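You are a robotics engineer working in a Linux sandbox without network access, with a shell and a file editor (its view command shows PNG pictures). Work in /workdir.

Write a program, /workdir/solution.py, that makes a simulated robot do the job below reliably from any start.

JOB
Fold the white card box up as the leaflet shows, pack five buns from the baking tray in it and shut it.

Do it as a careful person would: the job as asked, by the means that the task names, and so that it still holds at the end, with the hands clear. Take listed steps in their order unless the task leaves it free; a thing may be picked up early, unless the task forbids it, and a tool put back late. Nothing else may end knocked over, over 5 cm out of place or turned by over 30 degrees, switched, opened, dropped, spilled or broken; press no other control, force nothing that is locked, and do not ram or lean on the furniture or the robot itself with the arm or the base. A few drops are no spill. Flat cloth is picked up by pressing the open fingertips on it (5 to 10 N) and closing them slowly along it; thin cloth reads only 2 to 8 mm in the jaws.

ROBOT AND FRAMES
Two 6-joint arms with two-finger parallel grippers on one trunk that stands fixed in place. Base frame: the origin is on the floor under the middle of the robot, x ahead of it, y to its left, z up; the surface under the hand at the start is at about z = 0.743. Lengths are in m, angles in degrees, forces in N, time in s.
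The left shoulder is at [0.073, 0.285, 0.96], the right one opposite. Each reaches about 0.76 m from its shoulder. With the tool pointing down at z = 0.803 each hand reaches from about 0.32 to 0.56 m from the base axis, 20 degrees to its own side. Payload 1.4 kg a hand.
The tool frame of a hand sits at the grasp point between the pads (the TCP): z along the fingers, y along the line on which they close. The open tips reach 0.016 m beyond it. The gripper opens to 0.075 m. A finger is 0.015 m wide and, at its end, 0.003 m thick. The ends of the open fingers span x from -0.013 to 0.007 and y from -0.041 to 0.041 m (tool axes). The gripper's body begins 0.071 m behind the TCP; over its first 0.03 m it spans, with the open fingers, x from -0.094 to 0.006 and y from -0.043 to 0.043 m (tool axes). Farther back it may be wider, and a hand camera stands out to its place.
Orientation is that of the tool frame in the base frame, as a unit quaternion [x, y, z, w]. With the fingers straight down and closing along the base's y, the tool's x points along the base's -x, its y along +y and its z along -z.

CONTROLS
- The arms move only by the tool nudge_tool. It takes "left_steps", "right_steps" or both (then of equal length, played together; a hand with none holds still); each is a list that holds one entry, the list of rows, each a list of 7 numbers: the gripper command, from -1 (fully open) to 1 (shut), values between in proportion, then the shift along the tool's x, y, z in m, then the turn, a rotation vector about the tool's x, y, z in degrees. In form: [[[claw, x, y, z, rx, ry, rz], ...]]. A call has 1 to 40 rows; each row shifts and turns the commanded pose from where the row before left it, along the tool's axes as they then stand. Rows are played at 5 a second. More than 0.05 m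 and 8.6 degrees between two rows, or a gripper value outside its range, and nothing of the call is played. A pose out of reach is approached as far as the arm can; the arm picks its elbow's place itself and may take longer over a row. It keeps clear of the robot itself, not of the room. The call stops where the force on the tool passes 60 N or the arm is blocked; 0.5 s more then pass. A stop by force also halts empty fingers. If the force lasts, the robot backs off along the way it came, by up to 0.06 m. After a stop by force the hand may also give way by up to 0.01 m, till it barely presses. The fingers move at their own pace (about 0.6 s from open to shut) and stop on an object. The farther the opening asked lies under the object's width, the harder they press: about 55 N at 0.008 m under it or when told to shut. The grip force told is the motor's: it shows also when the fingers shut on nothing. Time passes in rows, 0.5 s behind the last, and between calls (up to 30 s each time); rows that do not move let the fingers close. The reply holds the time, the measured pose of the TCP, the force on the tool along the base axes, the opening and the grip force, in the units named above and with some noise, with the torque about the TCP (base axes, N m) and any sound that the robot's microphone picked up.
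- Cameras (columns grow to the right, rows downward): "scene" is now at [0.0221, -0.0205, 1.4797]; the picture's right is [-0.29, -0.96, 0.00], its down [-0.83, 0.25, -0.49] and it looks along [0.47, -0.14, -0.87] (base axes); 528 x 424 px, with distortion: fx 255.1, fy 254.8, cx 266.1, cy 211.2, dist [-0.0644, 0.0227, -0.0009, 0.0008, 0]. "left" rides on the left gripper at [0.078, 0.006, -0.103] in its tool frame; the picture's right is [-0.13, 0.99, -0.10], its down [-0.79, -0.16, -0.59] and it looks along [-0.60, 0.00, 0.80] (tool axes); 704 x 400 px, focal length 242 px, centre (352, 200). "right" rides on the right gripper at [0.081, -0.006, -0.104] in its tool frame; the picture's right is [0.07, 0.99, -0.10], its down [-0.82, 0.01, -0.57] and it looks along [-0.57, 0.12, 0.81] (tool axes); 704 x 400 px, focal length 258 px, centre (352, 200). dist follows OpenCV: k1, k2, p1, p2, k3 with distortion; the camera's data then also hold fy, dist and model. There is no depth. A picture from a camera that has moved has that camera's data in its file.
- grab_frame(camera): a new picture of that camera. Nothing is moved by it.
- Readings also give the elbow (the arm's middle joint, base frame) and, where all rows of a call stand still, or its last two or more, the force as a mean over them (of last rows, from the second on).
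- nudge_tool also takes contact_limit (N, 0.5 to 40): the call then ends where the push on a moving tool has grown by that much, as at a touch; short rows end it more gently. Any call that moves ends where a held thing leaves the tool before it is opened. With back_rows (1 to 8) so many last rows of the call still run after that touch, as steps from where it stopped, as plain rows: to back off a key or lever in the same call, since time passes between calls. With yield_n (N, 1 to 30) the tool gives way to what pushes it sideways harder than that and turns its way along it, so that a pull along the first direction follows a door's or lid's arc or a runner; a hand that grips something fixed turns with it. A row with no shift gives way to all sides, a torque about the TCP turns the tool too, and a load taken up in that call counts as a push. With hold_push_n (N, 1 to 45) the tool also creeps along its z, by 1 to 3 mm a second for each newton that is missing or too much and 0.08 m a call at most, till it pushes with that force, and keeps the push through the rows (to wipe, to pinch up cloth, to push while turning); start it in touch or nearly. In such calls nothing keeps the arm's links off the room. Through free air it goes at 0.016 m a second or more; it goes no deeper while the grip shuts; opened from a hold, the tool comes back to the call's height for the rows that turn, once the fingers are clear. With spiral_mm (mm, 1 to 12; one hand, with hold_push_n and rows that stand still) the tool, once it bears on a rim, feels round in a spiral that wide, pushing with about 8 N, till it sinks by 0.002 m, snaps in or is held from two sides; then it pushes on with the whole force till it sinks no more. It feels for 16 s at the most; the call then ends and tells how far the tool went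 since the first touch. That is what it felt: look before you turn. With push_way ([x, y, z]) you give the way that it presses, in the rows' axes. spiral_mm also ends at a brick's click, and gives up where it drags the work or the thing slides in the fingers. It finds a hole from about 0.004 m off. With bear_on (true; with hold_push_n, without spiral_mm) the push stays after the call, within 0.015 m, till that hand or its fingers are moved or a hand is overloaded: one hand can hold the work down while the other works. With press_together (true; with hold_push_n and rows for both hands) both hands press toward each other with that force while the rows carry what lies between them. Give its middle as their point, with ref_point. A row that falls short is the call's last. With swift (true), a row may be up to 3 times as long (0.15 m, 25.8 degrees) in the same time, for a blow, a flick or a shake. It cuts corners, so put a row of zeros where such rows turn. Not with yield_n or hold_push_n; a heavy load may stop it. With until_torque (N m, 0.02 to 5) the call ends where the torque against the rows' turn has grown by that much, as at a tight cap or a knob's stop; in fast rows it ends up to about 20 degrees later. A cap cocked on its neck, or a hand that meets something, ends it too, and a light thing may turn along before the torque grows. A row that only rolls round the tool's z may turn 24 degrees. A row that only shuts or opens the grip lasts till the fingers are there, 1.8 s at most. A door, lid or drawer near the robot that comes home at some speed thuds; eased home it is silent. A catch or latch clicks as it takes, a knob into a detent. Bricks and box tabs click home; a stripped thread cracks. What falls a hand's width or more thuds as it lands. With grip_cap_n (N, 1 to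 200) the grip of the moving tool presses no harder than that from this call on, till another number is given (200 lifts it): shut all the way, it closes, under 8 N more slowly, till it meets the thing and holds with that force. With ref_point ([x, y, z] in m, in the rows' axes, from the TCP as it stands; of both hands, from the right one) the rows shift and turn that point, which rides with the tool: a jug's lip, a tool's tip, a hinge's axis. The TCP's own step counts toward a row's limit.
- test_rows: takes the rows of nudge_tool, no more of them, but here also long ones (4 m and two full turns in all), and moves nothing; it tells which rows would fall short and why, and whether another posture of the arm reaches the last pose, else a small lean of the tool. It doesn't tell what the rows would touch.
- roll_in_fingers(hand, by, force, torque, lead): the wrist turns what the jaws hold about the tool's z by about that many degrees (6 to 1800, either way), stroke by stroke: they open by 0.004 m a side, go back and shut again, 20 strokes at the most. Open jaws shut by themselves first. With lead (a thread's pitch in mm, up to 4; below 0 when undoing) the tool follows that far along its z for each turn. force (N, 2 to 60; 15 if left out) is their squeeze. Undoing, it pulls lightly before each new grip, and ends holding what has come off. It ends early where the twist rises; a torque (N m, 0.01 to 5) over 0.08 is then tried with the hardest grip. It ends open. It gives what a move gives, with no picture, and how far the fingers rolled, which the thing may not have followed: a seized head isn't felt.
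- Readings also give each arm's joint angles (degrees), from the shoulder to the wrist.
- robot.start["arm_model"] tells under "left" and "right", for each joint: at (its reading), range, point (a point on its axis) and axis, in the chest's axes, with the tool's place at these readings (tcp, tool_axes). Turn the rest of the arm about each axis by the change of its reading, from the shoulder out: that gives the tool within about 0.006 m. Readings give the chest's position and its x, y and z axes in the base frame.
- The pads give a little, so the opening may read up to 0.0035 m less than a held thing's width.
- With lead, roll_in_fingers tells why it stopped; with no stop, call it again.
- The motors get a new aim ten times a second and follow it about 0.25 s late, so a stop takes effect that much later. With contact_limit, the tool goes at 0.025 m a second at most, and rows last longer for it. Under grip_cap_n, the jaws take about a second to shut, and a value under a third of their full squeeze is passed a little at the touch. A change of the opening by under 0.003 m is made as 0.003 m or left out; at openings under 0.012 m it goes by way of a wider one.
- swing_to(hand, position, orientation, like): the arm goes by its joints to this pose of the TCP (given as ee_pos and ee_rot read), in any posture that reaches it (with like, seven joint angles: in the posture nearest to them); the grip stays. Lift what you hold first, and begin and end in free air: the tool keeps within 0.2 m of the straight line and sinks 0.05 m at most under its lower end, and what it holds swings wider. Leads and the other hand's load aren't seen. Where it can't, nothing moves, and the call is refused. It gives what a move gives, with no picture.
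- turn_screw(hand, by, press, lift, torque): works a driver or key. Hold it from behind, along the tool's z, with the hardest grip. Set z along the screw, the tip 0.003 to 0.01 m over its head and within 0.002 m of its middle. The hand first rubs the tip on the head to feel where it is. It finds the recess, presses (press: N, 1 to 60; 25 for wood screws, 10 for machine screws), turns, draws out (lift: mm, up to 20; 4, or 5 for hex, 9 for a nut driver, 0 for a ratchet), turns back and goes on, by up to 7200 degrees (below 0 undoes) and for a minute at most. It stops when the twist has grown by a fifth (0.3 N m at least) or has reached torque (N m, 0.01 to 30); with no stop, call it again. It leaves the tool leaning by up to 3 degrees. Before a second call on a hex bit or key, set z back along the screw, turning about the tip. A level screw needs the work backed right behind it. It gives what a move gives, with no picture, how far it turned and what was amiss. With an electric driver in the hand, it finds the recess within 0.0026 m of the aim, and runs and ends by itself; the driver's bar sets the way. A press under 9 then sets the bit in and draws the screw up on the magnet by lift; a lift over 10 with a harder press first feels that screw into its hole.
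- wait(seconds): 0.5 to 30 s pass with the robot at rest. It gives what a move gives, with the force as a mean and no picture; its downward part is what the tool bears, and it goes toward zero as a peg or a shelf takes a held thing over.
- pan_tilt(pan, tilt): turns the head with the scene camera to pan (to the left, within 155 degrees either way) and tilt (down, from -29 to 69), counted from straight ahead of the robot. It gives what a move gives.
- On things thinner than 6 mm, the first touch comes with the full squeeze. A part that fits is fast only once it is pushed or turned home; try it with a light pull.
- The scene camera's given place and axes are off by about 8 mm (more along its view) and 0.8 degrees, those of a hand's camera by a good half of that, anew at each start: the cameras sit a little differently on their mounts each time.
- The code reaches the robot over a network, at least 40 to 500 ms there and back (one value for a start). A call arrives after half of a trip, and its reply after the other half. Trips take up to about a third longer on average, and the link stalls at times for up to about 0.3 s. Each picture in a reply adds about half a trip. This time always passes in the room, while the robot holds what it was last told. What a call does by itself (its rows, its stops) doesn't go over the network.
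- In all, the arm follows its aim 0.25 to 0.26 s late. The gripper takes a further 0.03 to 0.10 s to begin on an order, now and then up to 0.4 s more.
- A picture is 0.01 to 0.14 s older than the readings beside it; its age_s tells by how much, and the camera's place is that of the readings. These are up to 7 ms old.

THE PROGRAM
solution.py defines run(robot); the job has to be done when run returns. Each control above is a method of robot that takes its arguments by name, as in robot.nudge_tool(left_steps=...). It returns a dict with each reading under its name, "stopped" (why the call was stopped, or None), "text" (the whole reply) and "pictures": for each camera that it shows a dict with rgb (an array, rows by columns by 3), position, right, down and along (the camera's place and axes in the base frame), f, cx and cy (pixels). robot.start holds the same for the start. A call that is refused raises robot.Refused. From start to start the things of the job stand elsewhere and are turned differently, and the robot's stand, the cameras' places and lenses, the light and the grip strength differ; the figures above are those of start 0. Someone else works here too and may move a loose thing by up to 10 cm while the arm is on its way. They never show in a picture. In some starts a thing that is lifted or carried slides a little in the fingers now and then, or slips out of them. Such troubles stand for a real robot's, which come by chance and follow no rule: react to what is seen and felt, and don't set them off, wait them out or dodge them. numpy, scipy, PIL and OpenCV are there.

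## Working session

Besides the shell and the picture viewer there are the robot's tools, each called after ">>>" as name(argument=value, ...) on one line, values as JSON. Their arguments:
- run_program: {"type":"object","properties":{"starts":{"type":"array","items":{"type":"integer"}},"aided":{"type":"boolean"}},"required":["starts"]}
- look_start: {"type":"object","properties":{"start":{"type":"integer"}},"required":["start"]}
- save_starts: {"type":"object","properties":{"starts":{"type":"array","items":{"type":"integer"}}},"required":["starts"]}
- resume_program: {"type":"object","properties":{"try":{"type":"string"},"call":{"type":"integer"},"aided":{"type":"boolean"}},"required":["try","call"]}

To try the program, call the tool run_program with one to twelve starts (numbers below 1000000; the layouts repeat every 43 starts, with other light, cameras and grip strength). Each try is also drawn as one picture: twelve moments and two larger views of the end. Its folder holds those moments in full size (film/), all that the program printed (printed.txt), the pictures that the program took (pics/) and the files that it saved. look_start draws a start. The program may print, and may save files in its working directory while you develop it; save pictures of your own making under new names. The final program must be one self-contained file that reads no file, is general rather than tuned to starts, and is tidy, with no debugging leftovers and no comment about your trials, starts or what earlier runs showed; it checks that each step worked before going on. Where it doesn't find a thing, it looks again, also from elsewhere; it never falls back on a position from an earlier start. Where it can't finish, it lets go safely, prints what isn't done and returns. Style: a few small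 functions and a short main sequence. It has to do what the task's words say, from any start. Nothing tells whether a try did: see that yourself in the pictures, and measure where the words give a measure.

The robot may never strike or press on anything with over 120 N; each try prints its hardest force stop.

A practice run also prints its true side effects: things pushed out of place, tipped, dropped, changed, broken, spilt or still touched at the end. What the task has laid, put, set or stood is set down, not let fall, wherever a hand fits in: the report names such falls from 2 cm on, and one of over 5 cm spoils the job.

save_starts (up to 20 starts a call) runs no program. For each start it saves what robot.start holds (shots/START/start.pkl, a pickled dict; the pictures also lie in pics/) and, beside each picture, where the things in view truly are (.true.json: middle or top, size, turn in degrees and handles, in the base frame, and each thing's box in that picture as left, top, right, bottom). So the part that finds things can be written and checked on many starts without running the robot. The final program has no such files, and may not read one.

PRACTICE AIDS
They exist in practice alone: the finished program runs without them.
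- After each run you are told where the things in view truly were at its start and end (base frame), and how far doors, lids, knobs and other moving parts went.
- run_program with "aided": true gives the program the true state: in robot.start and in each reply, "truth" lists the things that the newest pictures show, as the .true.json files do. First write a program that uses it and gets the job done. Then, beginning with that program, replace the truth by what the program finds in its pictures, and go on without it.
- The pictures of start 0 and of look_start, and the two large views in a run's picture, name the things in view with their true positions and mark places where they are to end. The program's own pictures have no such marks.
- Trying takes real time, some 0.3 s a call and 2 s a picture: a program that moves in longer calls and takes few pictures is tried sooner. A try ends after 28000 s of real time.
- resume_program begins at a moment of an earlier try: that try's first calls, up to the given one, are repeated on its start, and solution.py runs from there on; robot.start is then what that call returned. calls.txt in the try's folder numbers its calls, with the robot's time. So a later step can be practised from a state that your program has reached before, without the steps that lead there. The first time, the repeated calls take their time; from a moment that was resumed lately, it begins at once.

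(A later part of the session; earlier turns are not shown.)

```bash
cd /workdir && cat see.py
```

```text
# ---------------------------------------------------------------- seeing

FINGER = [(x, y, z) for z, xs, ys in ((-3, (-9, 8), (35, 43)), (35, (-9, 36), (35, 56)), (90, (-14, 80), (35, 76))) for x in xs for y in ys]
GRIPPER = [FINGER, np.multiply(FINGER, [1, -1, 1]), [(x, y, z) for x in (-14, 95) for y in (-76, 76) for z in (80, 125)]]
HELD = [(x, y, z) for x in (-22, 22) for y in (-38, 38) for z in (-3, 35)]
TABLE = 742
PLAY = (0.15, 0.2, 0.25, 0.4, 0.5, 0.3)  # degrees by which the joints' offsets change from pose to pose
SLACK = np.array([0.5, 0.4, 0.6, 3, 3, 3])  # and how large they may be
SLOTS = [[(x, -92.4), (x + 35.5, -92.4), (x + 35.5, -88.3), (x, -88.3)] for x in (-68.5, 33)]


def unit(vectors):
    return vectors / (norm(vectors, axis=-1, keepdims=True) + 1e-9)


def pick(image, pixels):
    return cv2.remap(image, np.float32(pixels), None, cv2.INTER_LINEAR)


def marks_on(name):
    """Points on a panel's edges as rows of x, y, the edge's direction, and whether it is a crease."""
    hinges = [(x, y, -sin(heading), cos(heading)) for parent, (x, y, heading), _ in PANELS.values() if parent == name]
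    rows = []
    for loop in [PANELS[name][2]] + ([slot[::-1] for slot in SLOTS] if name == "base" else []):
        for a, b in zip(np.array(loop, float), np.roll(loop, -1, axis=0)):
            way = (b - a) / norm(b - a)
            for point in a + np.arange(3, norm(b - a) - 2, 4)[:, None] * way:
                if all(abs((point[0] - x) * dx + (point[1] - y) * dy) > 0.01 for x, y, dx, dy in hinges):
                    rows.append([*point, *way, name != "base" and point[1] == 0])
    return np.array(rows)


MARKS = {name: marks_on(name) for name in PANELS}


def edges_of(box, eye, names=PANELS):
    """The marks on the faces that look at the eye: places, directions (card on the left), and crease flags."""
    parts = []
    for name in names:
        frame, marks = box.panel(name), MARKS[name]
        face = np.sign(frame[:3, Z] @ (eye - frame[:3, 3]))
        parts.append(np.c_[frame[:3, 3] + marks[:, :2] @ frame[:3, :2].T + 1.5 * face * frame[:3, Z],
                           face * marks[:, 2:4] @ frame[:3, :2].T, marks[:, 4] * (1 if abs(box.angles[name]) < 12 and name not in ("wall top", "inner wall") else 2)])
    parts = np.concatenate(parts)
    return parts[:, :3], parts[:, 3:6], parts[:, 6]


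def first_hit(box, eye, points):
    """How far behind (+) or before (-) each point its line of sight first meets the box, in mm."""
    nearest = np.full(len(points), np.inf)
    for name, (_, _, outline) in PANELS.items():
        to_panel = inv(box.panel(name))
        start, rays = carry(to_panel, eye), (points - eye) @ to_panel[:3, :3].T
        part = (1.5 * np.sign(start[Z]) - start[Z]) / (rays[:, Z] + 1e-9)
        hull = cv2.convexHull(np.float32(outline))[:, 0]
        normals = (np.roll(hull, -1, axis=0) - hull) @ [[0, -1], [1, 0]]
        within = ((start + part[:, None] * rays)[:, :2] @ normals.T < (hull * normals).sum(1)).all(1) & (part > 0)
        nearest[within] = np.minimum(nearest, part)[within]
    return (nearest - 1) * norm(points - eye, axis=1)


class View:
    def __init__(self, picture, arm=None):
        self.arm, self.rgb, self.play = arm, np.asarray(picture["rgb"]), np.zeros(6)
        self.soft = cv2.GaussianBlur(np.float32(self.rgb), (0, 0), 0.9) + 15
        self.hazy = cv2.GaussianBlur(self.soft.mean(2), (0, 0), 1.4)
        self.lens = np.array([[picture["f"], 0, picture["cx"] - 0.5], [0, picture.get("fy", picture["f"]), picture["cy"] - 0.5], [0, 0, 1]])
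        self.dist = np.array(picture.get("dist", [0] * 5), float)
        self.mount = shift(*np.multiply(1000, picture["position"]))
        self.mount[:3, :3] = Rotation.from_matrix(np.transpose([picture[axis] for axis in ("right", "down", "along")])).as_matrix()
        self.clear = np.ones(self.rgb.shape[:2], np.float32)
        if arm:
            self.mount, self.q = arm.bracket @ inv(arm.reading()) @ arm.drift @ self.mount, arm.joints(arm.reading())
            for part in GRIPPER + [HELD] * (arm.width == 0):
                self.hide(self.pixels(part, self.mount))
            other = carry(arm.other.pose(), np.concatenate([[(0, 0, 0), (45, -40, 220), (45, 40, 220)], GRIPPER[2]]))
            if carry(inv(self.camera()), other)[:, Z].min() > -40:
                self.hide(self.pixels(other))

    def hide(self, pixels):
        cv2.fillConvexPoly(self.clear, cv2.convexHull(np.int32(pixels)), 0)

    def camera(self):
        return self.arm.forward(self.q + self.arm.usual + self.play) @ self.mount if self.arm else self.mount

    def pixels(self, points, camera=None):
        seen = carry(inv(self.camera() if camera is None else camera), points)
        x, y = np.clip(seen[:, :2] / np.maximum(seen[:, 2:], 1), -4, 4).T
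        (k1, k2, p1, p2, k3), r2 = self.dist, x * x + y * y
        gain = 1 + r2 * (k1 + r2 * (k2 + r2 * k3)) + 2 * p1 * y + 2 * p2 * x
        return np.c_[x * gain + p2 * r2, y * gain + p1 * r2, np.ones(len(x))] @ self.lens[:2].T

    def on_level(self, pixels, z):
        camera = self.camera()
        flat = cv2.undistortPoints(np.float64(pixels).reshape(-1, 1, 2), self.lens, self.dist)[:, 0]
        rays = np.c_[flat, np.ones(len(flat))] @ camera[:3, :3].T
        return camera[:3, 3] + rays * (z - camera[Z, 3]) / rays[:, 2:]

    def marks(self, box, names=PANELS, camera=None):
        """Each mark's pixel, outward direction, kind (0 edge on card, 1 crease, 2 none, 3 outline), and whether it is in sight."""
        camera = self.camera() if camera is None else camera
        eye = camera[:3, 3]
        points, ways, kinds = edges_of(box, eye, names)
        pixels = self.pixels(points, camera)
        across = unit((self.pixels(points + ways, camera) - pixels) @ [[0, 1], [-1, 0]])
        kinds[(kinds != 1) & np.isinf(first_hit(box, eye, points + 6 * unit(np.cross(ways, eye - points))))] = 3
        return pixels, across, np.int32(kinds), (first_hit(box, eye, points) > -4) & (kinds != 2) & (pick(self.clear, pixels[None])[0] > 0.99)

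    def cardness(self, box):
        """How near each pixel comes to the colour that the box has in this picture."""
        spots = np.concatenate([carry(box.panel(name), np.pad(0.6 * marks[:, :2] + 0.4 * marks[:, :2].mean(0), ((0, 0), (0, 1)))) for name, marks in MARKS.items()])
        spots = self.pixels(spots)[None]
        colours = np.r_[pick(self.soft, spots)[pick(self.clear, spots) > 0.99], [[200, 200, 200]]]
        shade = np.log(self.soft / np.float32(np.median(colours[colours.min(1) >= np.median(colours.min(1))], axis=0)))
        dimming = shade.mean(2)
        return np.exp(-16 * ((shade - dimming[..., None]) ** 2).sum(2)) * np.clip(5 * (dimming + 1.1), 0, 1)

    def profiles(self, box, steps, names=PANELS):
        """Across each mark in sight, how much the picture looks like that edge at each step (pixels)."""
        pixels, across, kinds, in_sight = self.marks(box, names)
        sample = lambda image, off: pick(image, pixels[:, None] + across[:, None] * (steps + off)[:, None])
        grooved, outermost = kinds[:, None] == 1, kinds[:, None] == 3
        strength = np.where(grooved, sample(self.hazy, 5) + sample(self.hazy, -5) - 2 * sample(self.hazy, 0), norm(sample(self.soft, 1) - sample(self.soft, -1), axis=-1))
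        peaks = (strength > np.roll(strength, 1, axis=1)) & (strength >= np.roll(strength, -1, axis=1)) & (abs(steps) < steps[-1])
        peaks &= in_sight[:, None] & (sample(self.clear, -4) * sample(self.clear, 4) > 0.99)
        likely = np.where(grooved, sample(self.card, 0), sample(self.card, -3) * (1 - 0.7 * outermost * sample(self.card, 3)))
        return pixels, across, in_sight, peaks * likely * strength / (sample(self.hazy, 0) + 1)


def slopes_of(view, box, place, state, names):
    """How each mark's pixel moves with each number of the state."""
    eye, moves = view.camera()[:3, 3], []
    for nudge in np.eye(len(state) + 1)[:, :-1]:
        place(state + 0.01 * nudge)
        moves.append(view.pixels(edges_of(box, eye, names)[0]))
    return 100 * (np.array(moves[:-1]) - moves[-1])


def fit_roughly(view, box, place, state, names):
    """Search widely for the state that has card inside the box's outline and none outside."""
    dice, spread = np.random.default_rng(0), 2.0
    for blur in (14, 10, 7, 5, 4, 3):
        place(state)
        pixels, across, kinds, in_sight = view.marks(box, names)
        used = np.flatnonzero(in_sight & (kinds == 3))[::2]
        if len(used) < 10:
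            break
        tries = spread * dice.normal(size=(3000, len(state))) * dice.random((3000, 1)) ** 0.5
        spots = pixels[used] + np.tensordot(tries, slopes_of(view, box, place, state, names)[:, used], 1)
        card, reach = cv2.GaussianBlur(view.card, (0, 0), blur / 1.5), blur * across[used]
        scores = ((pick(card, spots - reach) - pick(card, spots + reach)) * pick(view.clear, spots + reach)).sum(1) - 0.3 * ((state + tries) ** 2).sum(1)
        state, spread = state + tries[scores.argmax()], 0.65 * spread
    return state


def fit(views, box, place, state, names):
    """Refine the state till the box's edges lie on those in the views. Returns the share of them that were found."""
    for slack in (0.5, 0.3, 0.15, 0.05, 0, 0):
        rows, errors, count, steps = [], [], 0, np.linspace(-1, 1, 61) * (4 + 30 * slack)
        for view in views:
            place(state)
            _, across, in_sight, likeness = view.profiles(box, steps, names)
            slopes = (slopes_of(view, box, place, state, names) * across).sum(2).T
            likeness = likeness * np.exp(-(steps / (2 * slack * norm(slopes, axis=1, keepdims=True) + 3)) ** 4)
            found = likeness.max(1) > 0.07 + 0.15 * slack
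            rows.append(slopes[found])
            errors.append(steps[likeness.argmax(1)][found])
            count += in_sight.sum()
        rows, errors, change = np.concatenate(rows), np.concatenate(errors), 0 * state
        for scale in np.geomspace(1 + 15 * slack, 0.7 + 3 * slack, 8):
            weights = 0.25 / (scale ** 2 + (errors - rows @ change) ** 2)
            change = np.linalg.solve(rows.T * weights @ rows + np.eye(len(state)), rows.T * weights @ errors - state)
        state = state + change
    place(state)
    return (abs(errors - rows @ change) < 1.5).sum() / max(count, 60)


def true_up_bracket(arm, views):
    """Shift the hand camera so that the open fingertips lie where it sees them, dark in all the views."""
    tips, view, seen = np.array([[-5.2, -39, 0], [-5.2, 39, 0]]), views[0], []
    brightest = np.max([view.rgb for view in views], axis=(0, 3))
    for tip, behind in zip(view.pixels(tips, view.mount), view.pixels(tips + [3, 0, 10], view.mount)):
        ahead = (tip - behind) / norm(tip - behind)
        patch = cv2.resize(cv2.getRectSubPix(brightest, (71, 71), tuple(tip)), None, fx=4, fy=4, interpolation=cv2.INTER_CUBIC)
        dark = np.uint8(patch < np.percentile(patch, [8, 55]).mean())
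        blobs = cv2.connectedComponents(cv2.morphologyEx(dark, cv2.MORPH_OPEN, cv2.getStructuringElement(cv2.MORPH_ELLIPSE, (15, 15))))[1]
        finger = (np.argwhere(blobs == 1 + np.bincount(blobs[-1], minlength=2)[1:].argmax())[:, ::-1] + 0.5) / 4 - 35.5 + tip
        reach = finger @ ahead
        end = finger[reach > reach.max() - 2].mean(0)
        seen.append(end + ahead * (reach.max() - end @ ahead))
    move = shift(*least_squares(lambda by: (view.pixels(tips, shift(*by) @ view.mount) - seen).ravel(), np.zeros(3)).x)
    arm.bracket = move @ arm.bracket
    for view in views:
        view.mount = move @ view.mount


def glance(arm):
    arm.view = View(arm.robot.grab_frame(camera=arm.side)["pictures"][arm.side], arm)
    return arm.view


def views_from(arm, spots):
    """A view from each of the spots for which the arm has room."""
    for spot in spots:
        with suppress(Failed):
            arm.travel(spot, spot[Z, 3]).to().go()
            arm.correct(0)
            yield glance(arm)


def match(views, box, moved, rise=0, slack=(0,) * 6, turned=3, loose=(), names=PANELS):
    """Fit the box's pose, the angles of the loose creases and the arm's joint offsets to the views.
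    `moved`, `rise`, `turned` and `slack` tell how far off the box's place, height and heading and the offsets may be."""
    arm, pose, angles = views[0].arm, box.pose, dict(box.angles)
    usual, plays = arm.usual if arm else 0, np.concatenate([view.play / PLAY for view in views])
    doubt = np.r_[moved, moved, rise, min(moved / 3, turned), slack, PLAY * len(views), [4] * len(loose)]

    def place(state):
        numbers = state * doubt
        box.pose = pose @ shift(*numbers[:3]) @ turn(Z, numbers[3])
        box.angles.update({name: angles[name] + more for name, more in zip(loose, numbers[10 + len(plays):])})
        if arm:
            arm.usual = usual + numbers[4:10]
            for view, play in zip(views, numbers[10:10 + len(plays)].reshape(-1, 6)):
                view.play = play

    state = np.r_[np.zeros(10), plays, np.zeros(len(loose))]
    for view in views:
        view.card = view.cardness(box)
    if moved > 3 and len(views) == 1:
        state = fit_roughly(views[0], box, place, state, names)
    return fit(views, box, place, state, names)


def support(views, box, name, angle, expected):
    """How well the views, and what is expected, bear out that a crease stands at this angle."""
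    box.angles[name], total = angle, -min(2, ((angle - expected) / 20) ** 2)
    cut = np.concatenate([MARKS[part][:, 4] for part in carried_by(name)]) == 0
    for view in views:
        _, _, in_sight, likeness = view.profiles(box, np.linspace(-2.5, 2.5, 11), carried_by(name))
        total += (np.minimum(likeness.max(1), 0.2) - 0.06)[in_sight & cut].sum()
    return total


def locate(view, box, loose=()):
    """Find the box in a view by its steady panels, near where it was or else farther off."""
    before, steady = box.pose, [name for name in PANELS if not any(name in carried_by(other) for other in loose)]
    for moved in (6, 20, 45):
        view.share = match([view], box, moved, names=steady)
        if view.share > 0.48 + moved / 300:
            return True
        box.pose, view.play = before, np.zeros(6)
    return False


def read_angles(views, box):
    loose, box.loose = box.loose, {}
    for name, before in loose.items():
        expected = box.angles[name]
        angles = [angle for angle in range(-2, 102, 2) if min(before - 2, expected - 18) <= angle <= expected + 18]
        box.angles[name] = max(angles, key=lambda angle: support(views, box, name, angle, expected))
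    return match(views, box, 2, loose=loose)


def viewpoints(arm, box):
    """Poses near the hand's own from which it sees the box, and how the loose creases stand; the best first, and well apart."""
    def worth(pose):
        camera = pose @ arm.view.mount
        pixels, across, kinds, in_sight = arm.view.marks(box, camera=camera)
        ways = edges_of(box, camera[:3, 3])[1][in_sight & (kinds == 3), :2]
        worth = math.log(1 + np.linalg.eigvalsh(ways.T @ ways)[0]) - norm((pose - arm.aim)[:3, 3]) / 250
        for name, more in itertools.product(box.loose, (-16, 16)):
            box.angles[name] += more
            moves = ((arm.view.pixels(edges_of(box, camera[:3, 3])[0], camera) - pixels) * across).sum(1)
            box.angles[name] -= more
            worth += 0.6 * math.log(4 + (np.minimum(moves ** 2, 144) * np.where(kinds == 3, 1, 0.3))[in_sight].sum())
        return worth

    raised = raised_to(box.level(95), arm.aim)
    poses = [shift(x, y) @ raised for x in (-120, -60, 0, 60) for y in (-140, -70, 0, 70, 140)]
    apart = lambda pose: norm((pose - arm.other.aim)[:2, 3])
    poses = [pose for pose in poses if apart(pose) >= min(220, apart(raised))]
    poses = sorted((pose for pose in poses if arm.ease([pose]) > 3 and 240 < pose[X, 3] < max(500, raised[X, 3] + 1)), key=worth)
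    while poses:
        yield poses[-1]
        poses = [pose for pose in poses if abs(pose - poses[-1])[:2, 3].min() > 1]


def look(arm, box):
    """Bring the box's pose up to date and, from two places, the angles of the loose creases."""
    views = []
    for view in views_from(arm, viewpoints(arm, box)):
        if locate(view, box, box.loose):
            views.append(view)
        if len(views) > bool(box.loose):
            share = read_angles(views, box)
            arm.correct(view.play / 2)
            return share
    raise Failed("the box is not to be seen")


def approach(arm, box, pose, level=80, width=OPEN, grip=200):
    """Go to a pose close to the box, follow if that has moved, and take out what is left of the errors."""
    spot = inv(box.pose) @ pose
    for _ in range(3):
        arm.travel(box.pose @ spot, box.level(level), width).to().go(grip)
        before = box.pose
        if locate(glance(arm), box):
            arm.correct(arm.view.play)
        if box.is_at(before, 12):
            return arm.view.share
    raise Failed("the box does not stay in its place")


def from_above(view, z, pitch=4):
    """The picture laid onto a level, and the place of each of its pixels."""
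    places = np.stack(np.meshgrid(np.arange(0, 900, pitch), np.arange(-640, 880, pitch), [z], indexing="ij"), -1)[:, :, 0]
    pixels = np.float32(view.pixels(places.reshape(-1, 3))).reshape(*places.shape[:2], 2)
    return cv2.remap(view.rgb, pixels, None, cv2.INTER_LINEAR), places


def find_blank(view, box):
    """Search the table for the flat box's outline, white on its inner side."""
    image, places = from_above(view, TABLE)
    white = np.minimum(np.float32(image.min(2)) / (image.max(2) + np.float32(40)), 0.62)
    slopes, guesses = np.gradient(cv2.GaussianBlur(white, (0, 0), 1.2)), []
    slopes /= norm(slopes, axis=0) + 0.01
    for heading in range(-60, 61, 3):
        blank, shape = Box(turn(Z, heading)), np.zeros((201, 201), np.float32)
        for name in PANELS:
            cv2.fillPoly(shape, [np.int32(blank.corners(name)[:, 1::-1] / 4 + 100.5)], 1)
        scores = sum(cv2.filter2D(slope, -1, outline) for slope, outline in zip(slopes, np.gradient(shape)))
        guesses.append((scores.max(), heading, *places[np.unravel_index(scores.argmax(), scores.shape)]))
    _, heading, *place = max(guesses)
    box.pose = shift(*place) @ turn(Z, heading)
    return match([view], box, 3, 3)


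def calibrate(arm, box, spots, turned):
    """Learn the arm's joint offsets, and the box's pose by that arm, from several views."""
    views, arm.usual = [], np.zeros(6)
    for spot in spots:
        arm.travel(arm.over(shift(*box.pose[:3, 3]) @ spot, 0), box.level(110)).to().go()
        views.append(glance(arm))
    true_up_bracket(arm, views)
    for count, view in enumerate(views, 1):
        match([view], box, 20 / count, 8 / count, SLACK / count, turned)
        share = match(views[:count], box, 15, 6, SLACK, turned)
    arm.correct(0)
    return share


class Table:
    """What the head camera tells of the table: how far it reaches and where it is bare."""

    def __init__(self, robot):
        robot.pan_tilt(pan=8, tilt=58)
        self.robot, self.drift = robot, np.eye(4)

    def view(self):
        view = View(self.robot.grab_frame(camera="scene")["pictures"]["scene"])
        view.mount = self.drift @ view.mount
        return view

    def angle(self, box, name):
        view = self.view()
        locate(view, box, [name])
        read_angles([view], box)
        return box.angles[name]

    def chart(self, view, box):
        """Note how deep each place lies in other things, and how far beyond the edge."""
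        image, places = from_above(view, box.level(0))
        self.origin, tint = places[0, 0], np.log(cv2.GaussianBlur(np.float32(image), (0, 0), 1) + 50)
        tint -= 0.85 * tint.mean(2, keepdims=True)
        under = np.zeros(image.shape[:2], np.uint8)
        for name in PANELS:
            cv2.fillPoly(under, [np.int32((box.corners(name) - self.origin)[:, 1::-1] / 4)], 1)
        away = distance_transform_edt(1 - under, 4)
        wood = np.median(tint[(away > 8) & (away < 50) & (places[..., X] > box.pose[X, 3] - 40)], axis=0)
        contrast = norm(np.median(tint[away == 0], axis=0) - wood)
        even = norm(np.concatenate(np.gradient(tint, axis=(0, 1)), 2), axis=2) < 0.12 * contrast
        unlike = norm(tint - wood, axis=2) / contrast
        parts, _ = label(binary_opening(even & (unlike < 0.56), iterations=2))
        bare = np.isin(parts, 1 + np.flatnonzero(np.bincount(parts[(away < 40) & (unlike < 0.3)])[1:] > 150))
        top = cv2.fillConvexPoly(0 * under, cv2.convexHull(np.argwhere(bare)[:, ::-1]), 1)
        things = binary_opening((top > 0) & ~bare & (away > 10), iterations=6)
        self.beyond = np.float32(distance_transform_edt(1 - top, 4))
        self.within = np.float32(np.maximum(0, 16 - distance_transform_edt(~things, 4)) + distance_transform_edt(things, 4))

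    def station(self, box, x, y, heading, swing, footing, reach=700):
        """The pose nearest to this one, turned by `swing` at most, in which the box is clear of other things,
        on the table for `footing` mm to each side, and within `reach` of the right shoulder."""
        whole = carry(inv(box.pose), edges_of(box, box.pose[:3, 3])[0])
        low, feet = whole[whole[:, Z] < 45], np.array([(x, y, 0) for x in (-footing, footing) for y in (-100, 200)])

        def pose(off):
            return shift(x + off[0], y + off[1], box.level(0)) @ turn(Z, heading + off[2])

        def cost(off):
            on = lambda chart, points: pick(chart, (carry(inv(self.drift) @ pose(off), points) - self.origin)[None, :, 1::-1] / 4).max()
            overhang = 0.4 * on(self.beyond, feet) + 0.6 * on(self.beyond, feet.clip(-97, (97, 200, 0)))
            return norm(np.divide(off, (30, 40, 6))) ** 2 + on(self.within, low) + overhang + max(0, norm(pose(off)[:2, 3] - (60, -300)) - reach)

        return pose(min(itertools.product(range(-60, 91, 6), range(-80, 81, 8), range(-swing, swing + 1, 3)), key=cost))
```

```bash
cd /workdir && cat fold.py
```

```text
# ---------------------------------------------------------------- folding

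LOCKED = dict.fromkeys(carried_by("front wall") + ["left side", "right side", "left front ear", "right front ear"], 89)


def park(arm):
    side = np.sign(arm.foot[Y, 3])
    arm.travel(shift(250, 500 * side, 960) @ turn(Z, 40 * side), TABLE + 135).to().go()
    arm.correct(0)


def leans(*angles, rolls=(0, 180)):
    """Turns of the hand about its closing line, either way round, that keep the camera high."""
    ways = [turn(Y, angle) @ turn(Z, roll) for angle in angles for roll in rolls]
    return [way for way in ways if way[Z, X] < sin(26)]


def stance(spot, tilt, width):
    """The hand with one tip planted on a spot, tilted about that tip."""
    return spot @ turn(X, tilt) @ shift(0, width / 2)


def lever(arm, box, name, along, way, goal, dip, squeeze, slant):
    """One stroke: plant a tip inside the crease, catch the panel's edge with the other finger and tilt."""
    start, flat, rim = box.angles[name], box.angles[name] < 8, 2 * (name == "front wall") * depth("wall top")
    inside = min((67 if flat else 64) - (depth(name) + rim) * cos(max(0, start - 5)), 32 if name == "inner wall" else depth(name) + 5)
    shut = max(19, 2 + inside * sin(goal) / sin(goal - 32), inside * cos(32) + depth(name) * cos(goal - 32))
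    bite = [(-dip, 20, 11), (0, 12, 15), *[(tilt, 5, squeeze) for tilt in (3, 7, 11, 17)], (24, 5, 15), (32, 5, 11)]
    bend = [(0, 35, 8), (14, 8, 8), (24, 7, 8), (32, 7, 8)] if start < 30 else [(tilt, 22, 8) for tilt in (0, 14, 24, 32, 32)]

    def hand(tilt, width):
        return stance(box.crease(name) @ shift(along, -inside, 1.5), tilt, width) @ way

    def move(tilt, width, claw, press=49 if flat else 33, inward=slant, rows=3):
        push = box.crease(name)[:3, :3] @ [0, -inward * press, -press]
        return arm.to(hand(tilt, width), claw, push, (0, -way[Y, Y] * width / 2, 0), rows=rows)

    tilt = -dip * flat
    approach(arm, box, shift(*box.crease(name)[:3, :3] @ [0, rim, 25]) @ hand(tilt, OPEN))
    box.expect(name, 15 * flat)
    arm.to(shift(z=10) @ hand(tilt, OPEN)).to(hand(tilt, OPEN), step=4)
    move(tilt, OPEN, OPEN, 36, 0).go()
    for tilt, closing, grip in bite if flat else bend:
        move(tilt, min(67, arm.opening()), max(shut, arm.opening() - closing)).go(grip)
        width = arm.opening()
        if norm((arm.pose() - arm.aim)[:2, 3]) > 30:
            arm.fail("skidded")
        if not flat:
            peak = tilt + math.degrees(math.acos(np.clip((width - inside * cos(tilt)) / (depth(name) + rim), -0.35, 1)))
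            box.expect(name, 0.83 * peak - 31)
    move(tilt, width, arm.width, rows=8)
    for part in (0.25, 0.5, 0.75, 1):
        opened = width + (OPEN - width) * min(1, 1.5 * part)
        move(tilt * (1 - 0.8 * part), opened, opened, 22, 0, 1)
    arm.to().go(grip)


def crease(arm, box, name, along, goal, enough):
    """Lever a panel up toward `goal` degrees, stroke by stroke, till it springs back no further than about `enough`.
    The push is slanted more against an edge that slips off the finger, and less where the box skids."""
    station, slant = box.pose, 0.09
    for dip, squeeze in ((2.5, 16), (2, 24), (3.5, 13), (1.5, 30), (3, 20)) * 4:
        if box.angles[name] > enough:
            return
        enough -= 2 * (box.angles[name] > enough - 12)
        if not box.is_at(station, 35):
            slide(arm, box, station)
        before, spot = box.pose, box.crease(name) @ shift(along, -25, 1.5)
        poses = [stance(spot, -5, OPEN), stance(spot, 0, OPEN) @ shift(z=80), stance(spot, 32, OPEN), stance(spot, 32, 20)]
        way = arm.handiest(poses, [way @ turn(Y, -5) @ shift(-15) for way in leans(0, 10, -10, 20, -20)], 4)
        with suppress(Failed):
            lever(arm, box, name, along, way, goal, dip, squeeze, slant)
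        arm.to(width=OPEN, rows=2).to(shift(z=15) @ arm.aim).to().go()
        arm.correct(0)
        look(arm.to(arm.over(shift(z=70) @ stance(spot, 0, OPEN) @ way, 0)), box)
        slant = min(slant + (0.05 if box.is_at(before, 20) else -0.06), 0.3 if box.angles[name] < 8 else 0.1)
    raise Failed(f"the {name} would not fold")


def draw(arm, box, goal):
    """Feel down for the flat box and draw it to the goal under the fingertips."""
    arm.travel(shift(z=-65) @ arm.over(shift(*carry(box.pose, [0, 50, 80])), 0), box.level(80), 0).go(30)
    for _ in range(4):
        arm.to(shift(z=arm.pose()[Z, 3] - arm.aim[Z, 3] - 5) @ arm.aim, push=(0, 0, -10), step=4).go(30)
    way = (goal - box.pose)[:2, 3]
    arm.to(arm.over(shift(*way) @ arm.aim, 0), push=(*5 * unit(way), -12), step=10).to(shift(z=20) @ arm.aim).go(30)
    box.pose = shift(*way) @ box.pose


def drag(arm, box, goal, sides):
    """Take the box by one of these raised sides and drag it to the goal."""
    holds = [inv(box.pose) @ box.panel(name) @ shift(along, 32) @ turn(X, upright * (90 - box.angles[name]) - 90) @ way
             for upright in (0.5, 1.2) for way in leans(0, 15, -15) for along in (0, 45, -45) for name in sides]
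    hold = arm.handiest([box.pose, goal, shift(z=50) @ box.pose, shift(z=50) @ goal], holds)
    arm.travel(box.pose @ hold, box.level(80), 30).to(width=0, rows=4).go(30)
    for part in np.linspace(0, 1, 5):
        arm.to(box.pose @ untwist(twist(inv(box.pose) @ goal) * part) @ shift(z=1) @ hold, step=15)
    arm.to().to(width=30, rows=3).to(arm.aim @ shift(z=25)).to(arm.over(arm.aim @ shift(z=20), 0)).to(width=OPEN, rows=2).go(30)
    box.pose = goal


def slide(arm, box, goal):
    if box.is_at(goal, 15):
        return
    sides = [name for name in ("left side", "right side") if box.angles[name] > 50]
    if sides:
        drag(arm, box, goal, sides)
    else:
        draw(arm, box, goal)
    look(arm, box)
    if not box.is_at(goal, 30):
        raise Failed("the box did not come along")


def pin(arm, box, spots, press=15):
    """Hold the box down with both tips, at the first of these spots that comes easily."""
    spot = box.pose @ arm.handiest([box.pose, shift(z=70) @ box.pose], spots)
    arm.travel(shift(z=14) @ spot, box.level(70), 0).to(spot, step=4).to(push=(0, 0, -press)).go(30)


def fold_ear(arm, box, name, peak, enough=68):
    """Take an ear by its faces and roll it in about its crease, well past square."""
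    side, up = PANELS[name][0], np.sign(PANELS[name][2][1][0])

    def hold(angle, stand=87):
        posed = Box(box.pose)
        posed.angles.update({side: stand, name: angle})
        return posed.panel(name) @ shift(33 * up, 40) @ turn(Y, 90 * up)

    def farthest(way):
        return next((angle - 5 for angle in range(int(start), peak, 5) if arm.ease([hold(angle) @ way]) < 2), peak)

    for _ in range(5):
        if box.angles[name] > enough:
            return
        start, stand = box.angles[name], box.angles[side]
        way = max(turn(Z, 90), turn(Z, -90), key=farthest)
        end = farthest(way)
        arm.travel(shift(*box.pose[:3, Y] * 150 * ("front" in name) + (0, 0, 60)) @ hold(start, stand) @ way, box.level(90), 34)
        arm.travel(hold(start, stand) @ way, box.level(75), 34).to(width=0, rows=5).go(40)
        box.expect(name, 0.6 * end)
        for angle in [*np.linspace(start, end, 20), *[end] * 18, *np.linspace(end, 0.6 * end, 8)]:
            arm.to(hold(angle) @ way)
        arm.to().to(width=25, rows=3).to(shift(z=40) @ arm.aim).go(40)
        look(arm, box)
    raise Failed(f"the {name} would not fold")


def roll_front(arm, box):
    """Raise the front wall with the outer finger and turn the inner wall down over the ears with the other.
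    Then squeeze the two together, ease the grip, and press the tabs home with the body of the hand."""
    def hand(y, z, tilt, width, lean=22):
        return stance(box.pose @ shift(55, y - 96.5, z), tilt, width) @ turn(Y, -lean) @ turn(Z, 180)

    sweep = [(-57 * cos(a) + 20 * cos(max(a, 55)) - 2, 57 * sin(a) - 20 * sin(max(a, 55)), max(35, a - 40), OPEN) for a in np.linspace(box.angles["front wall"] - 3, 86, 6)]
    sweep += [(3, 37, 46, OPEN), (3, 37, 46, OPEN), (-3, 38, 46, 58), (-4, 38, 42, 45), (-5, 38, 26, 39), (-5, 42, 8, 34)]
    sweep += [(-5, z, 0, 32) for z in (42, 39, 36, 32, 28, 25)] + [(-5, 20, 0, 28)]
    presses = [(22, 20, 40), (15, 24, 40)] + [(0, 14, 45), (0, 44, 45), (0, 14, 3), (0, 44, 3), (13, 27, 30), (0, 8, 7), (0, 44, 7), (13, 27, 7)] * 7
    approach(arm, box, hand(*sweep[0]) @ shift(0, 10, 55), 110)
    arm.to(hand(*sweep[0]) @ shift(0, 8)).go()
    for step in sweep:
        with suppress(Failed):
            arm.to(hand(*step), step[3], arm.needed_push(20 if step[2] else 27), rows=3).go(40)
    for width, press, grip in itertools.takewhile(lambda _: not arm.clicked, presses):
        with suppress(Failed):
            arm.to(hand(-2, 12, 0, max(width - 3, 10), 27), width, (0, 0, -press), (94, 0, 87), rows=5).go(grip)
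    box.angles.update(LOCKED if arm.clicked else {"front wall": 53, "wall top": 30, "inner wall": 72})
    arm.to().to(width=36, rows=3).go(8)
    arm.to(shift(z=70) @ arm.aim).to(shift(y=-70) @ arm.aim).go(8)


def lid_at(box, angle):
    """The lid's frame when the back wall and the lid are folded by `angle` together."""
    return box.crease("back wall") @ turn(X, min(angle, 90)) @ shift(0, depth("back wall")) @ turn(X, max(0, angle - 90))


def raise_back(arm, box, peak=94):
    """Lift the lid by its flap, so that the back wall's crease gives."""
    def hold(angle):
        return lid_at(box, angle) @ shift(0, depth("lid")) @ turn(X, box.angles["lid flap"] - angle / 10) @ shift(0, 20) @ turn(X, -90)

    start, ways = box.angles["back wall"], [shift(along) @ turn(Y, -lean) for along in (0, -40) for lean in (15, 25, 35, 45)]
    way = arm.handiest([shift(z=40) @ hold(start) @ shift(z=35), hold(start), hold(peak)], ways, 4)
    arm.travel(hold(start) @ shift(z=35) @ way, box.level(80 + 4 * start), 26).to(hold(start) @ way, step=10).to(width=0, rows=5).go(30)
    box.expect("back wall", 32)
    for angle in [*np.linspace(start, peak, 9)[1:], peak, peak, *np.linspace(peak, 52, 4)]:
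        arm.to(hold(angle) @ way, push=arm.needed_push(6), rows=3).go(30)
    arm.to().to(width=26, rows=3).to(hold(angle) @ shift(z=40) @ way).to(width=OPEN, rows=2).go(30)


def behind_lid(box, angle):
    """The open hand with one tip on the lid's back; the other comes to lie behind the back wall."""
    spot = carry(inv(box.pose) @ lid_at(box, angle), [0, np.interp(angle, (25, 70, 85, 95, 110, 140), (175, 162, 162, 95, 95, 68)), np.interp(angle, (25, 70), (-17, -2))])
    return stance(box.pose @ shift(*spot), np.interp(angle, (25, 85, 135, 162, 180), (-20, -42, -42, -30, -20)), OPEN + 6) @ turn(Y, -25)


def swing_lid(arm, box, start, end, most=8, step=7):
    for angle in np.linspace(start, end, 2 + int(abs(end - start) / step))[1:]:
        arm.to(behind_lid(box, angle), OPEN, arm.needed_push(most), (0, -OPEN / 2, 0), rows=2).go()


def before_box(box, y, z, tilt=22):
    """The shut hand at the front wall, the back of its rear finger about upright."""
    return box.pose @ shift(0, y, z) @ turn(X, tilt) @ turn(Y, -10)


def shut(arm, helper, box):
    """The arm pushes the lid over while the helper backs the box. Then the helper bends the flap down
    by its edge and gives way, as the arm presses the lid home."""
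    helper.travel(before_box(box, -110, 38, 45), box.level(90), 0).to(before_box(box, -98, 38, 45)).go(30)
    arm.travel(behind_lid(box, 22) @ shift(0, 25), box.level(200)).go(30)
    swing_lid(arm, box, 22, 158)
    helper.to(before_box(box, -135, 55)).to(before_box(box, -132, 88)).go(30)
    for y, z in (-115, 86), (-109, 78), (-103, 73), (-94, 68), (-86, 66), (-79, 66), (-73, 66), (-73, 64):
        helper.to(before_box(box, y, z), push=helper.needed_push(5), rows=2).go(30)
    swing_lid(arm, box, 158, 174, 14, 4)
    helper.to(before_box(box, -95, 62), step=3).to(before_box(box, -135, 75)).go(30)
    swing_lid(arm, box, 174, 184, 20, 4)


def stays_down(box, pressed, free):
    """How well the print on the lid lies in the later view where it lay in the first, or a few degrees higher."""
    def print_at(view, angle):
        spots = carry(lid_at(box, angle), [(x, y, 0) for x in range(-81, 82, 3) for y in range(95, 180, 3)])
        return np.log(pick(view.soft, view.pixels(spots)[None])[0]) @ [1, -1, 0]

    return max(np.corrcoef(print_at(pressed, 180), print_at(free, angle))[0, 1] for angle in range(176, 181))


def card_beside(box, before, after):
    """How much card has come to lie just outside a side, as where a wing has missed the box."""
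    def seen(view, x):
        spots = view.pixels(carry(box.pose, [(x, y, 50) for y in range(-70, -10, 5)]))[None]
        return (pick(view.card, spots) * pick(view.clear, spots)).mean()

    return max(seen(after, x) - seen(before, x) for x in (-114, 114))
```

```bash
cd /workdir && cat buns.py job.py
```

```text
# ---------------------------------------------------------------- the buns

SEATS = [(37, 55), (-37, 55), (0, 5), (37, -45), (-37, -45)]
GENTLE = 3.5  # N
PINK, CRUST = (1, -1.7, 0.7), (0.3, 0.3, -0.6)  # weights of red, green and blue


def beyond_walls(box, points):
    return abs(carry(inv(box.pose), points)[..., :2]).max(-1) - 91


def ring(image, radius):
    """For each pixel, the values on a circle round it, sorted."""
    return np.sort([np.roll(image, (round(radius * cos(a)), round(radius * sin(a))), (0, 1)) for a in range(0, 360, 18)], axis=0)


def find_buns(view, box, colour=PINK):
    """The middles of round patches of a bun's size that have more of a colour than what is around them; the clearest first."""
    image, places = from_above(view, box.level(15), 2)
    tint = cv2.GaussianBlur(np.log(np.float32(image) + 20) @ np.float32(colour), (0, 0), 1)
    inside, around = ring(tint, 8.5), ring(tint, 16.5)
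    scores = cv2.GaussianBlur(inside[2] - np.where(beyond_walls(box, places) < -18, around[4], around[13]), (0, 0), 2)
    scores *= (norm(places - view.camera()[:3, 3], axis=2) < (330 if view.arm else 1100)) & (places[..., Y] < box.pose[Y, 3] + 170)
    peaks = np.argwhere((scores == cv2.dilate(scores, np.ones((29, 29)))) & (scores > 0.07) & (inside[10] > 0.15))
    return [places[i, j] for i, j in sorted(peaks, key=lambda peak: -scores[tuple(peak)])][:len(SEATS)]


def all_buns(arm, box, table):
    """The buns that the head sees. If it misses any, the hand looks too; last come those that lie on their face."""
    head = table.view()
    locate(head, box, ["back wall"])
    buns = find_buns(head, box)
    if len(buns) < len(SEATS):
        spots = [arm.over(shift(430, y, box.level(130)) @ turn(Z, 30), 0) for y in (-300, -120, box.pose[Y, 3] - 60)]
        for found in [find_buns(view, box) for view in views_from(arm, spots)] + [find_buns(head, box, CRUST)]:
            buns += [bun for bun in found if all(norm(bun - other) > 40 for other in buns)]
        park(arm)
    return buns[:len(SEATS)]


def bare_floor(view, hold):
    """How bare (0 to 1) the floor is beyond each finger: the tray is grey, unlike the buns and the table."""
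    along = unit(np.cross(hold[:3, Y], (0, 0, 1)))
    spots = [[carry(hold, (0, side * y, 5)) + x * along for y in range(38, 63, 4) for x in (-11, 0, 11)] for side in (1, -1)]
    colours = pick(view.soft, np.array([view.pixels(some) for some in spots]))
    return np.percentile(colours.min(2) / colours.max(2), (5, 25, 50), axis=1).mean(0)


def hand_on(arm, box, place, width, others, yaws, lean, rise, view=None):
    """The pose on a bun in this place that is within reach, keeps the fingers clear of the walls
    and the other buns, has bare floor to one side, and leans about as much as asked."""
    parts = [(x, side * (width / 2 + 3 + 0.36 * z), z) for side in (-1, 1) for z in (0, 20, 50) for x in (-9, 8 + 0.8 * z)]

    def pose(way):
        return shift(*place[:2], box.level(2)) @ turn(Z, way[0]) @ turn(Y, -way[1])

    def worth(way):
        fingers = carry(pose(way), parts)
        gaps = [6, (np.sign(beyond_walls(box, place)) * beyond_walls(box, fingers)).min(), *(norm(fingers - bun, axis=1).min() - 27 for bun in others)]
        reach = min(3, arm.ease([pose(way) @ shift(0, -24), pose(way) @ shift(0, 24), shift(z=rise) @ pose(way)]), arm.room(pose(way)) / 8)
        return min(gaps) + 4 * reach + floor[way[0]] - abs(way[1] - lean) / 6 - abs(arm.joints(pose(way))[5]) / 60

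    floor = {yaw: 40 * bare_floor(view, pose((yaw, 0))).max() if view else 0 for yaw in yaws}
    return pose(max(itertools.product(yaws, range(0, 45, 4)), key=worth))


def take_bun(arm, box, bun, lean):
    """Ease the bun that is nearest to this place off the tray's rim, and close the fingers gently on its base."""
    others, view = [], None
    for count in range(5):
        hold = hand_on(arm, box, bun, 76, others, range(-180, 180, 10), lean, 76, view)
        arm.travel(arm.over(hold, box.level(68)), box.level(68 if count else 140)).to().go()
        view = glance(arm)
        buns = sorted(find_buns(view, box), key=lambda other: norm(other - bun))
        if not buns:
            raise Failed("a bun is not where it was")
        before, bun, others = bun, buns[0], buns[1:]
        if count and norm(bun - before) < 6:
            break
    hold = shift(*(bun - before)[:2]) @ hold
    side = np.clip(8 * bare_floor(view, hold) @ (1, -1), -1, 1) * (beyond_walls(box, bun) > 0)
    side *= arm.room(hold @ shift(0, 24 * side)) > 0
    for aside, height in (0, 45), (0, 15), (24, 13), (12, 13), (12, 0):
        arm.to(shift(z=height) @ hold @ shift(0, aside * side), 70, step=7, rows=3)
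    arm.to(rows=2).to(width=0, rows=13).go(GENTLE)
    return arm.aim


def move_bun(arm, box, bun, seat, seated):
    """Set a bun down on its seat, or back in its place if it creeps in the fingers or the way is barred."""
    inside = beyond_walls(box, bun) < 0
    hold, rise = take_bun(arm, box, bun, 4 if inside else 20), 38 if inside else 70
    lean, heading, width = math.degrees(math.asin(hold[Z, X])), twist(box.pose)[5], arm.opening()
    down = hand_on(arm, box, carry(box.pose, [*seat, 15]), 62, seated, (heading + 90, heading - 90), lean, rise)
    down = inv(box.pose) @ shift(z=1 + 22 * abs(down[Z, X] - hold[Z, X])) @ down
    with suppress(Failed):
        arm.to(shift(z=10) @ hold, step=4).to(rows=4).go(GENTLE)
    if max(35, width - 2) < arm.opening() < 62:
        with suppress(Failed):
            arm.to(shift(z=rise) @ hold, step=12)
            approach(arm, box, box.pose @ shift(0, 0 if inside else -90 - seat[Y], rise) @ down, rise, 0, GENTLE)
            hold = box.pose @ down
        arm.travel(shift(z=rise) @ hold, box.level(rise), 0).go(GENTLE)
    if arm.opening() > 20:
        arm.to(hold, step=7).to(rows=2).go(GENTLE)
    arm.to(width=max(55, arm.opening() + 10), rows=4).to(arm.aim @ shift(z=30), step=8).go(GENTLE)


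# ---------------------------------------------------------------- the job

BENCH = 405, 275  # where the left hand reaches all the walls and ears


def fetch_the_blank(left, right, box, table):
    for draws_left in (3, 2, 1, 0):
        view = table.view()
        if find_blank(view, box) < 0.3:
            raise Failed("the flat box is not to be seen")
        table.chart(view, box)
        goal = table.station(box, *BENCH, twist(box.pose)[5], 0, 105)
        if box.is_at(goal, 25) or not draws_left:
            return
        draw(left, box, goal)
        park(left)


def calibrate_the_left_arm(left, right, box, table):
    seen = box.pose
    spots = [shift(0, 70, 110) @ turn(Z, -90), shift(40, 20, 120) @ turn(Y, -20) @ turn(Z, 70), shift(-70, 120, 130) @ turn(Y, 15)]
    if calibrate(left, box, spots, 3) < 0.68:
        raise Failed("the views do not agree")
    move = shift(*(left.reading() - left.pose())[:3, 3])
    left.rebase(move)
    box.pose = move @ box.pose
    table.drift = box.pose @ inv(seen) @ table.drift


def raise_the_sides(left, right, box, table):
    sides = [("left side", 30, 405, 135), ("right side", -30, 378, 64)]
    crease(left, box, *sides[int(box.pose[X, 3] < 395)][:2], 152, 60)
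    for name, along, x, footing in sides:
        slide(left, box, table.station(box, x, 275, -1, 3, footing))
        crease(left, box, name, along, 152, 82)


def calibrate_the_right_arm(left, right, box, table):
    known = box.pose
    left.travel(box.pose @ shift(0, 150, 130) @ turn(Z, -90), 0).go()
    spots = [shift(0, -170, 70) @ turn(Z, 80) @ turn(Y, -15), shift(-60, -130, 120) @ turn(X, 15) @ turn(Z, 20),
             shift(30, -160, 120) @ turn(X, 20) @ turn(Z, 140)]
    if calibrate(right, box, spots, 0) < 0.48:
        raise Failed("the views do not agree")
    right.rebase(known @ inv(box.pose))
    box.pose = known


def fold_the_ears(left, right, box, table):
    slide(left, box, table.station(box, *BENCH, -1, 3, 64))
    for x, lean, names in (70, 3, ("left front ear", "left back ear")), (-35, 12, ("right back ear", "right front ear")):
        pin(right, box, [shift(x, -187, 1.5) @ turn(Y, -lean - more) @ turn(X, 36 + more / 2) for more in (0, 4, 8, 12, 16)], 20)
        look(left, box)
        for name in names:
            fold_ear(left, box, name, 145 if "front" in name else 152)
    park(right.to())


def crease_the_front(left, right, box, table):
    slide(left, box, table.station(box, *BENCH, -1, 3, 64))
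    crease(left, box, "inner wall", 0, 165, 78)
    crease(left, box, "front wall", 0, 90, 24)


def lock_the_front(left, right, box, table):
    if not right.clicked:
        slide(left, box, table.station(box, 390, 195, -20, 6, 76, 610))
        pin(left, box, [shift(0, 10, 1.5) @ turn(X, -28) @ way for way in leans(0, 10, -10)], 30)
        roll_front(right, box)
        park(right)
        look(left.to(), box)
    if not right.clicked:
        raise Failed("the tabs did not click home")


def fold_the_wings_and_the_flap(left, right, box, table):
    slide(left, box, table.station(box, 380, 140, 2, 3, 60))
    crease(left, box, "lid flap", 0, 96, 42)
    crease(left, box, "right lid wing", -100, 165, 89)
    slide(left, box, table.station(box, 430, 140, 0, 6, 135))
    crease(left, box, "left lid wing", 100, 165, 89)


def raise_the_back_wall(left, right, box, table):
    slide(left, box, table.station(box, 390, 130, -8, 3, 97, 590))
    left.travel(box.pose @ shift(0, 300, 100), box.level(100)).go()
    pin(right, box, [shift(0, -20, 1.5) @ turn(X, 30) @ way for way in leans(0, -10, -20)], 22)
    look(left, box)
    raise_back(left, box)
    right.to().go(30)
    park(right)
    park(left)
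    if table.angle(box, "back wall") < 20:
        raise Failed("the back wall sank back")


def pack_the_buns(left, right, box, table):
    """The right hand brings the buns in, the nearest first; the left one passes the first two on to the back."""
    for _ in range(16):
        buns, seated = all_buns(right, box, table), []
        for seat in SEATS:
            place = carry(box.pose, [*seat, 15])
            buns.sort(key=lambda bun: norm(bun - (place if beyond_walls(box, bun) < 0 else right.foot[:3, 3])))
            if not buns:
                raise Failed("a bun is not to be seen")
            if norm(buns[0] - place) > 13:
                break
            seated.append(buns.pop(0))
        else:
            return
        arm = left if carry(inv(box.pose), buns[0])[Y] > -90 else right
        move_bun(arm, box, buns[0], seat if arm is left else SEATS[max(2, len(seated))], seated)
        park(arm)
    raise Failed("the buns do not stay in their places")


def shut_the_lid(left, right, box, table):
    lookout = shift(0, -110, 100) @ turn(Z, 80) @ turn(Y, -15)
    approach(right, box, box.pose @ lookout, 100)
    before = right.view
    shut(left, right, box)
    pressed = table.view()
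    park(left.to(behind_lid(box, 150), step=5).to(behind_lid(box, 95)).to(behind_lid(box, 50)))
    if stays_down(box, pressed, table.view()) < 0.6:
        box.angles.update({"back wall": 52, "lid": 55, "lid flap": 60})
        raise Failed("the lid sprang open")
    box.angles.update(dict.fromkeys(carried_by("back wall"), 90))
    approach(right, box, box.pose @ lookout, 100)
    park(right)
    if card_beside(box, before, right.view) > 0.5:
        print("Not done: a wing of the lid is outside the box.")


STEPS = [fetch_the_blank, calibrate_the_left_arm, raise_the_sides, calibrate_the_right_arm, fold_the_ears, crease_the_front,
         lock_the_front, fold_the_wings_and_the_flap, raise_the_back_wall, pack_the_buns, shut_the_lid]


def let_go(left, right):
    for arm in right, left:
        arm.forget()
        with suppress(Failed):
            arm.to(width=min(OPEN, arm.opening() + 20), rows=5).go()
            arm.correct(0)
            arm.to(arm.over(arm.aim, arm.aim[Z, 3] + 50), step=10).go()
    for arm in right, left, right:
        with suppress(Failed):
            park(arm)


def attempt(step, left, right, box, table):
    """Do a step. If it fails, let go, see anew how the box lies, and try again."""
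    for count in range(4):
        try:
            if count and step is not fetch_the_blank:
                match([table.view()], box, 40)
            if count and STEPS.index(step) in range(2, 9):
                left.travel(shift(*box.pose[:2, 3], box.level(120)) @ shift(-40, 40), box.level(190)).go()
                look(left, box)
            step(left, right, box, table)
            return True
        except (Failed, table.robot.Refused) as trouble:
            print(f"Trying to {step.__name__.replace('_', ' ')}: {trouble}.")
            let_go(left, right)
    return False


def run(robot):
    left, right = Arm(robot, "left"), Arm(robot, "right")
    left.other, right.other = right, left
    box, table = Box(np.eye(4)), Table(robot)
    park(left)
    park(right)
    for done, step in enumerate(STEPS):
        if not attempt(step, left, right, box, table):
            print("Not done:", ", ".join(step.__name__.replace("_", " ") for step in STEPS[done:]))
            return
```

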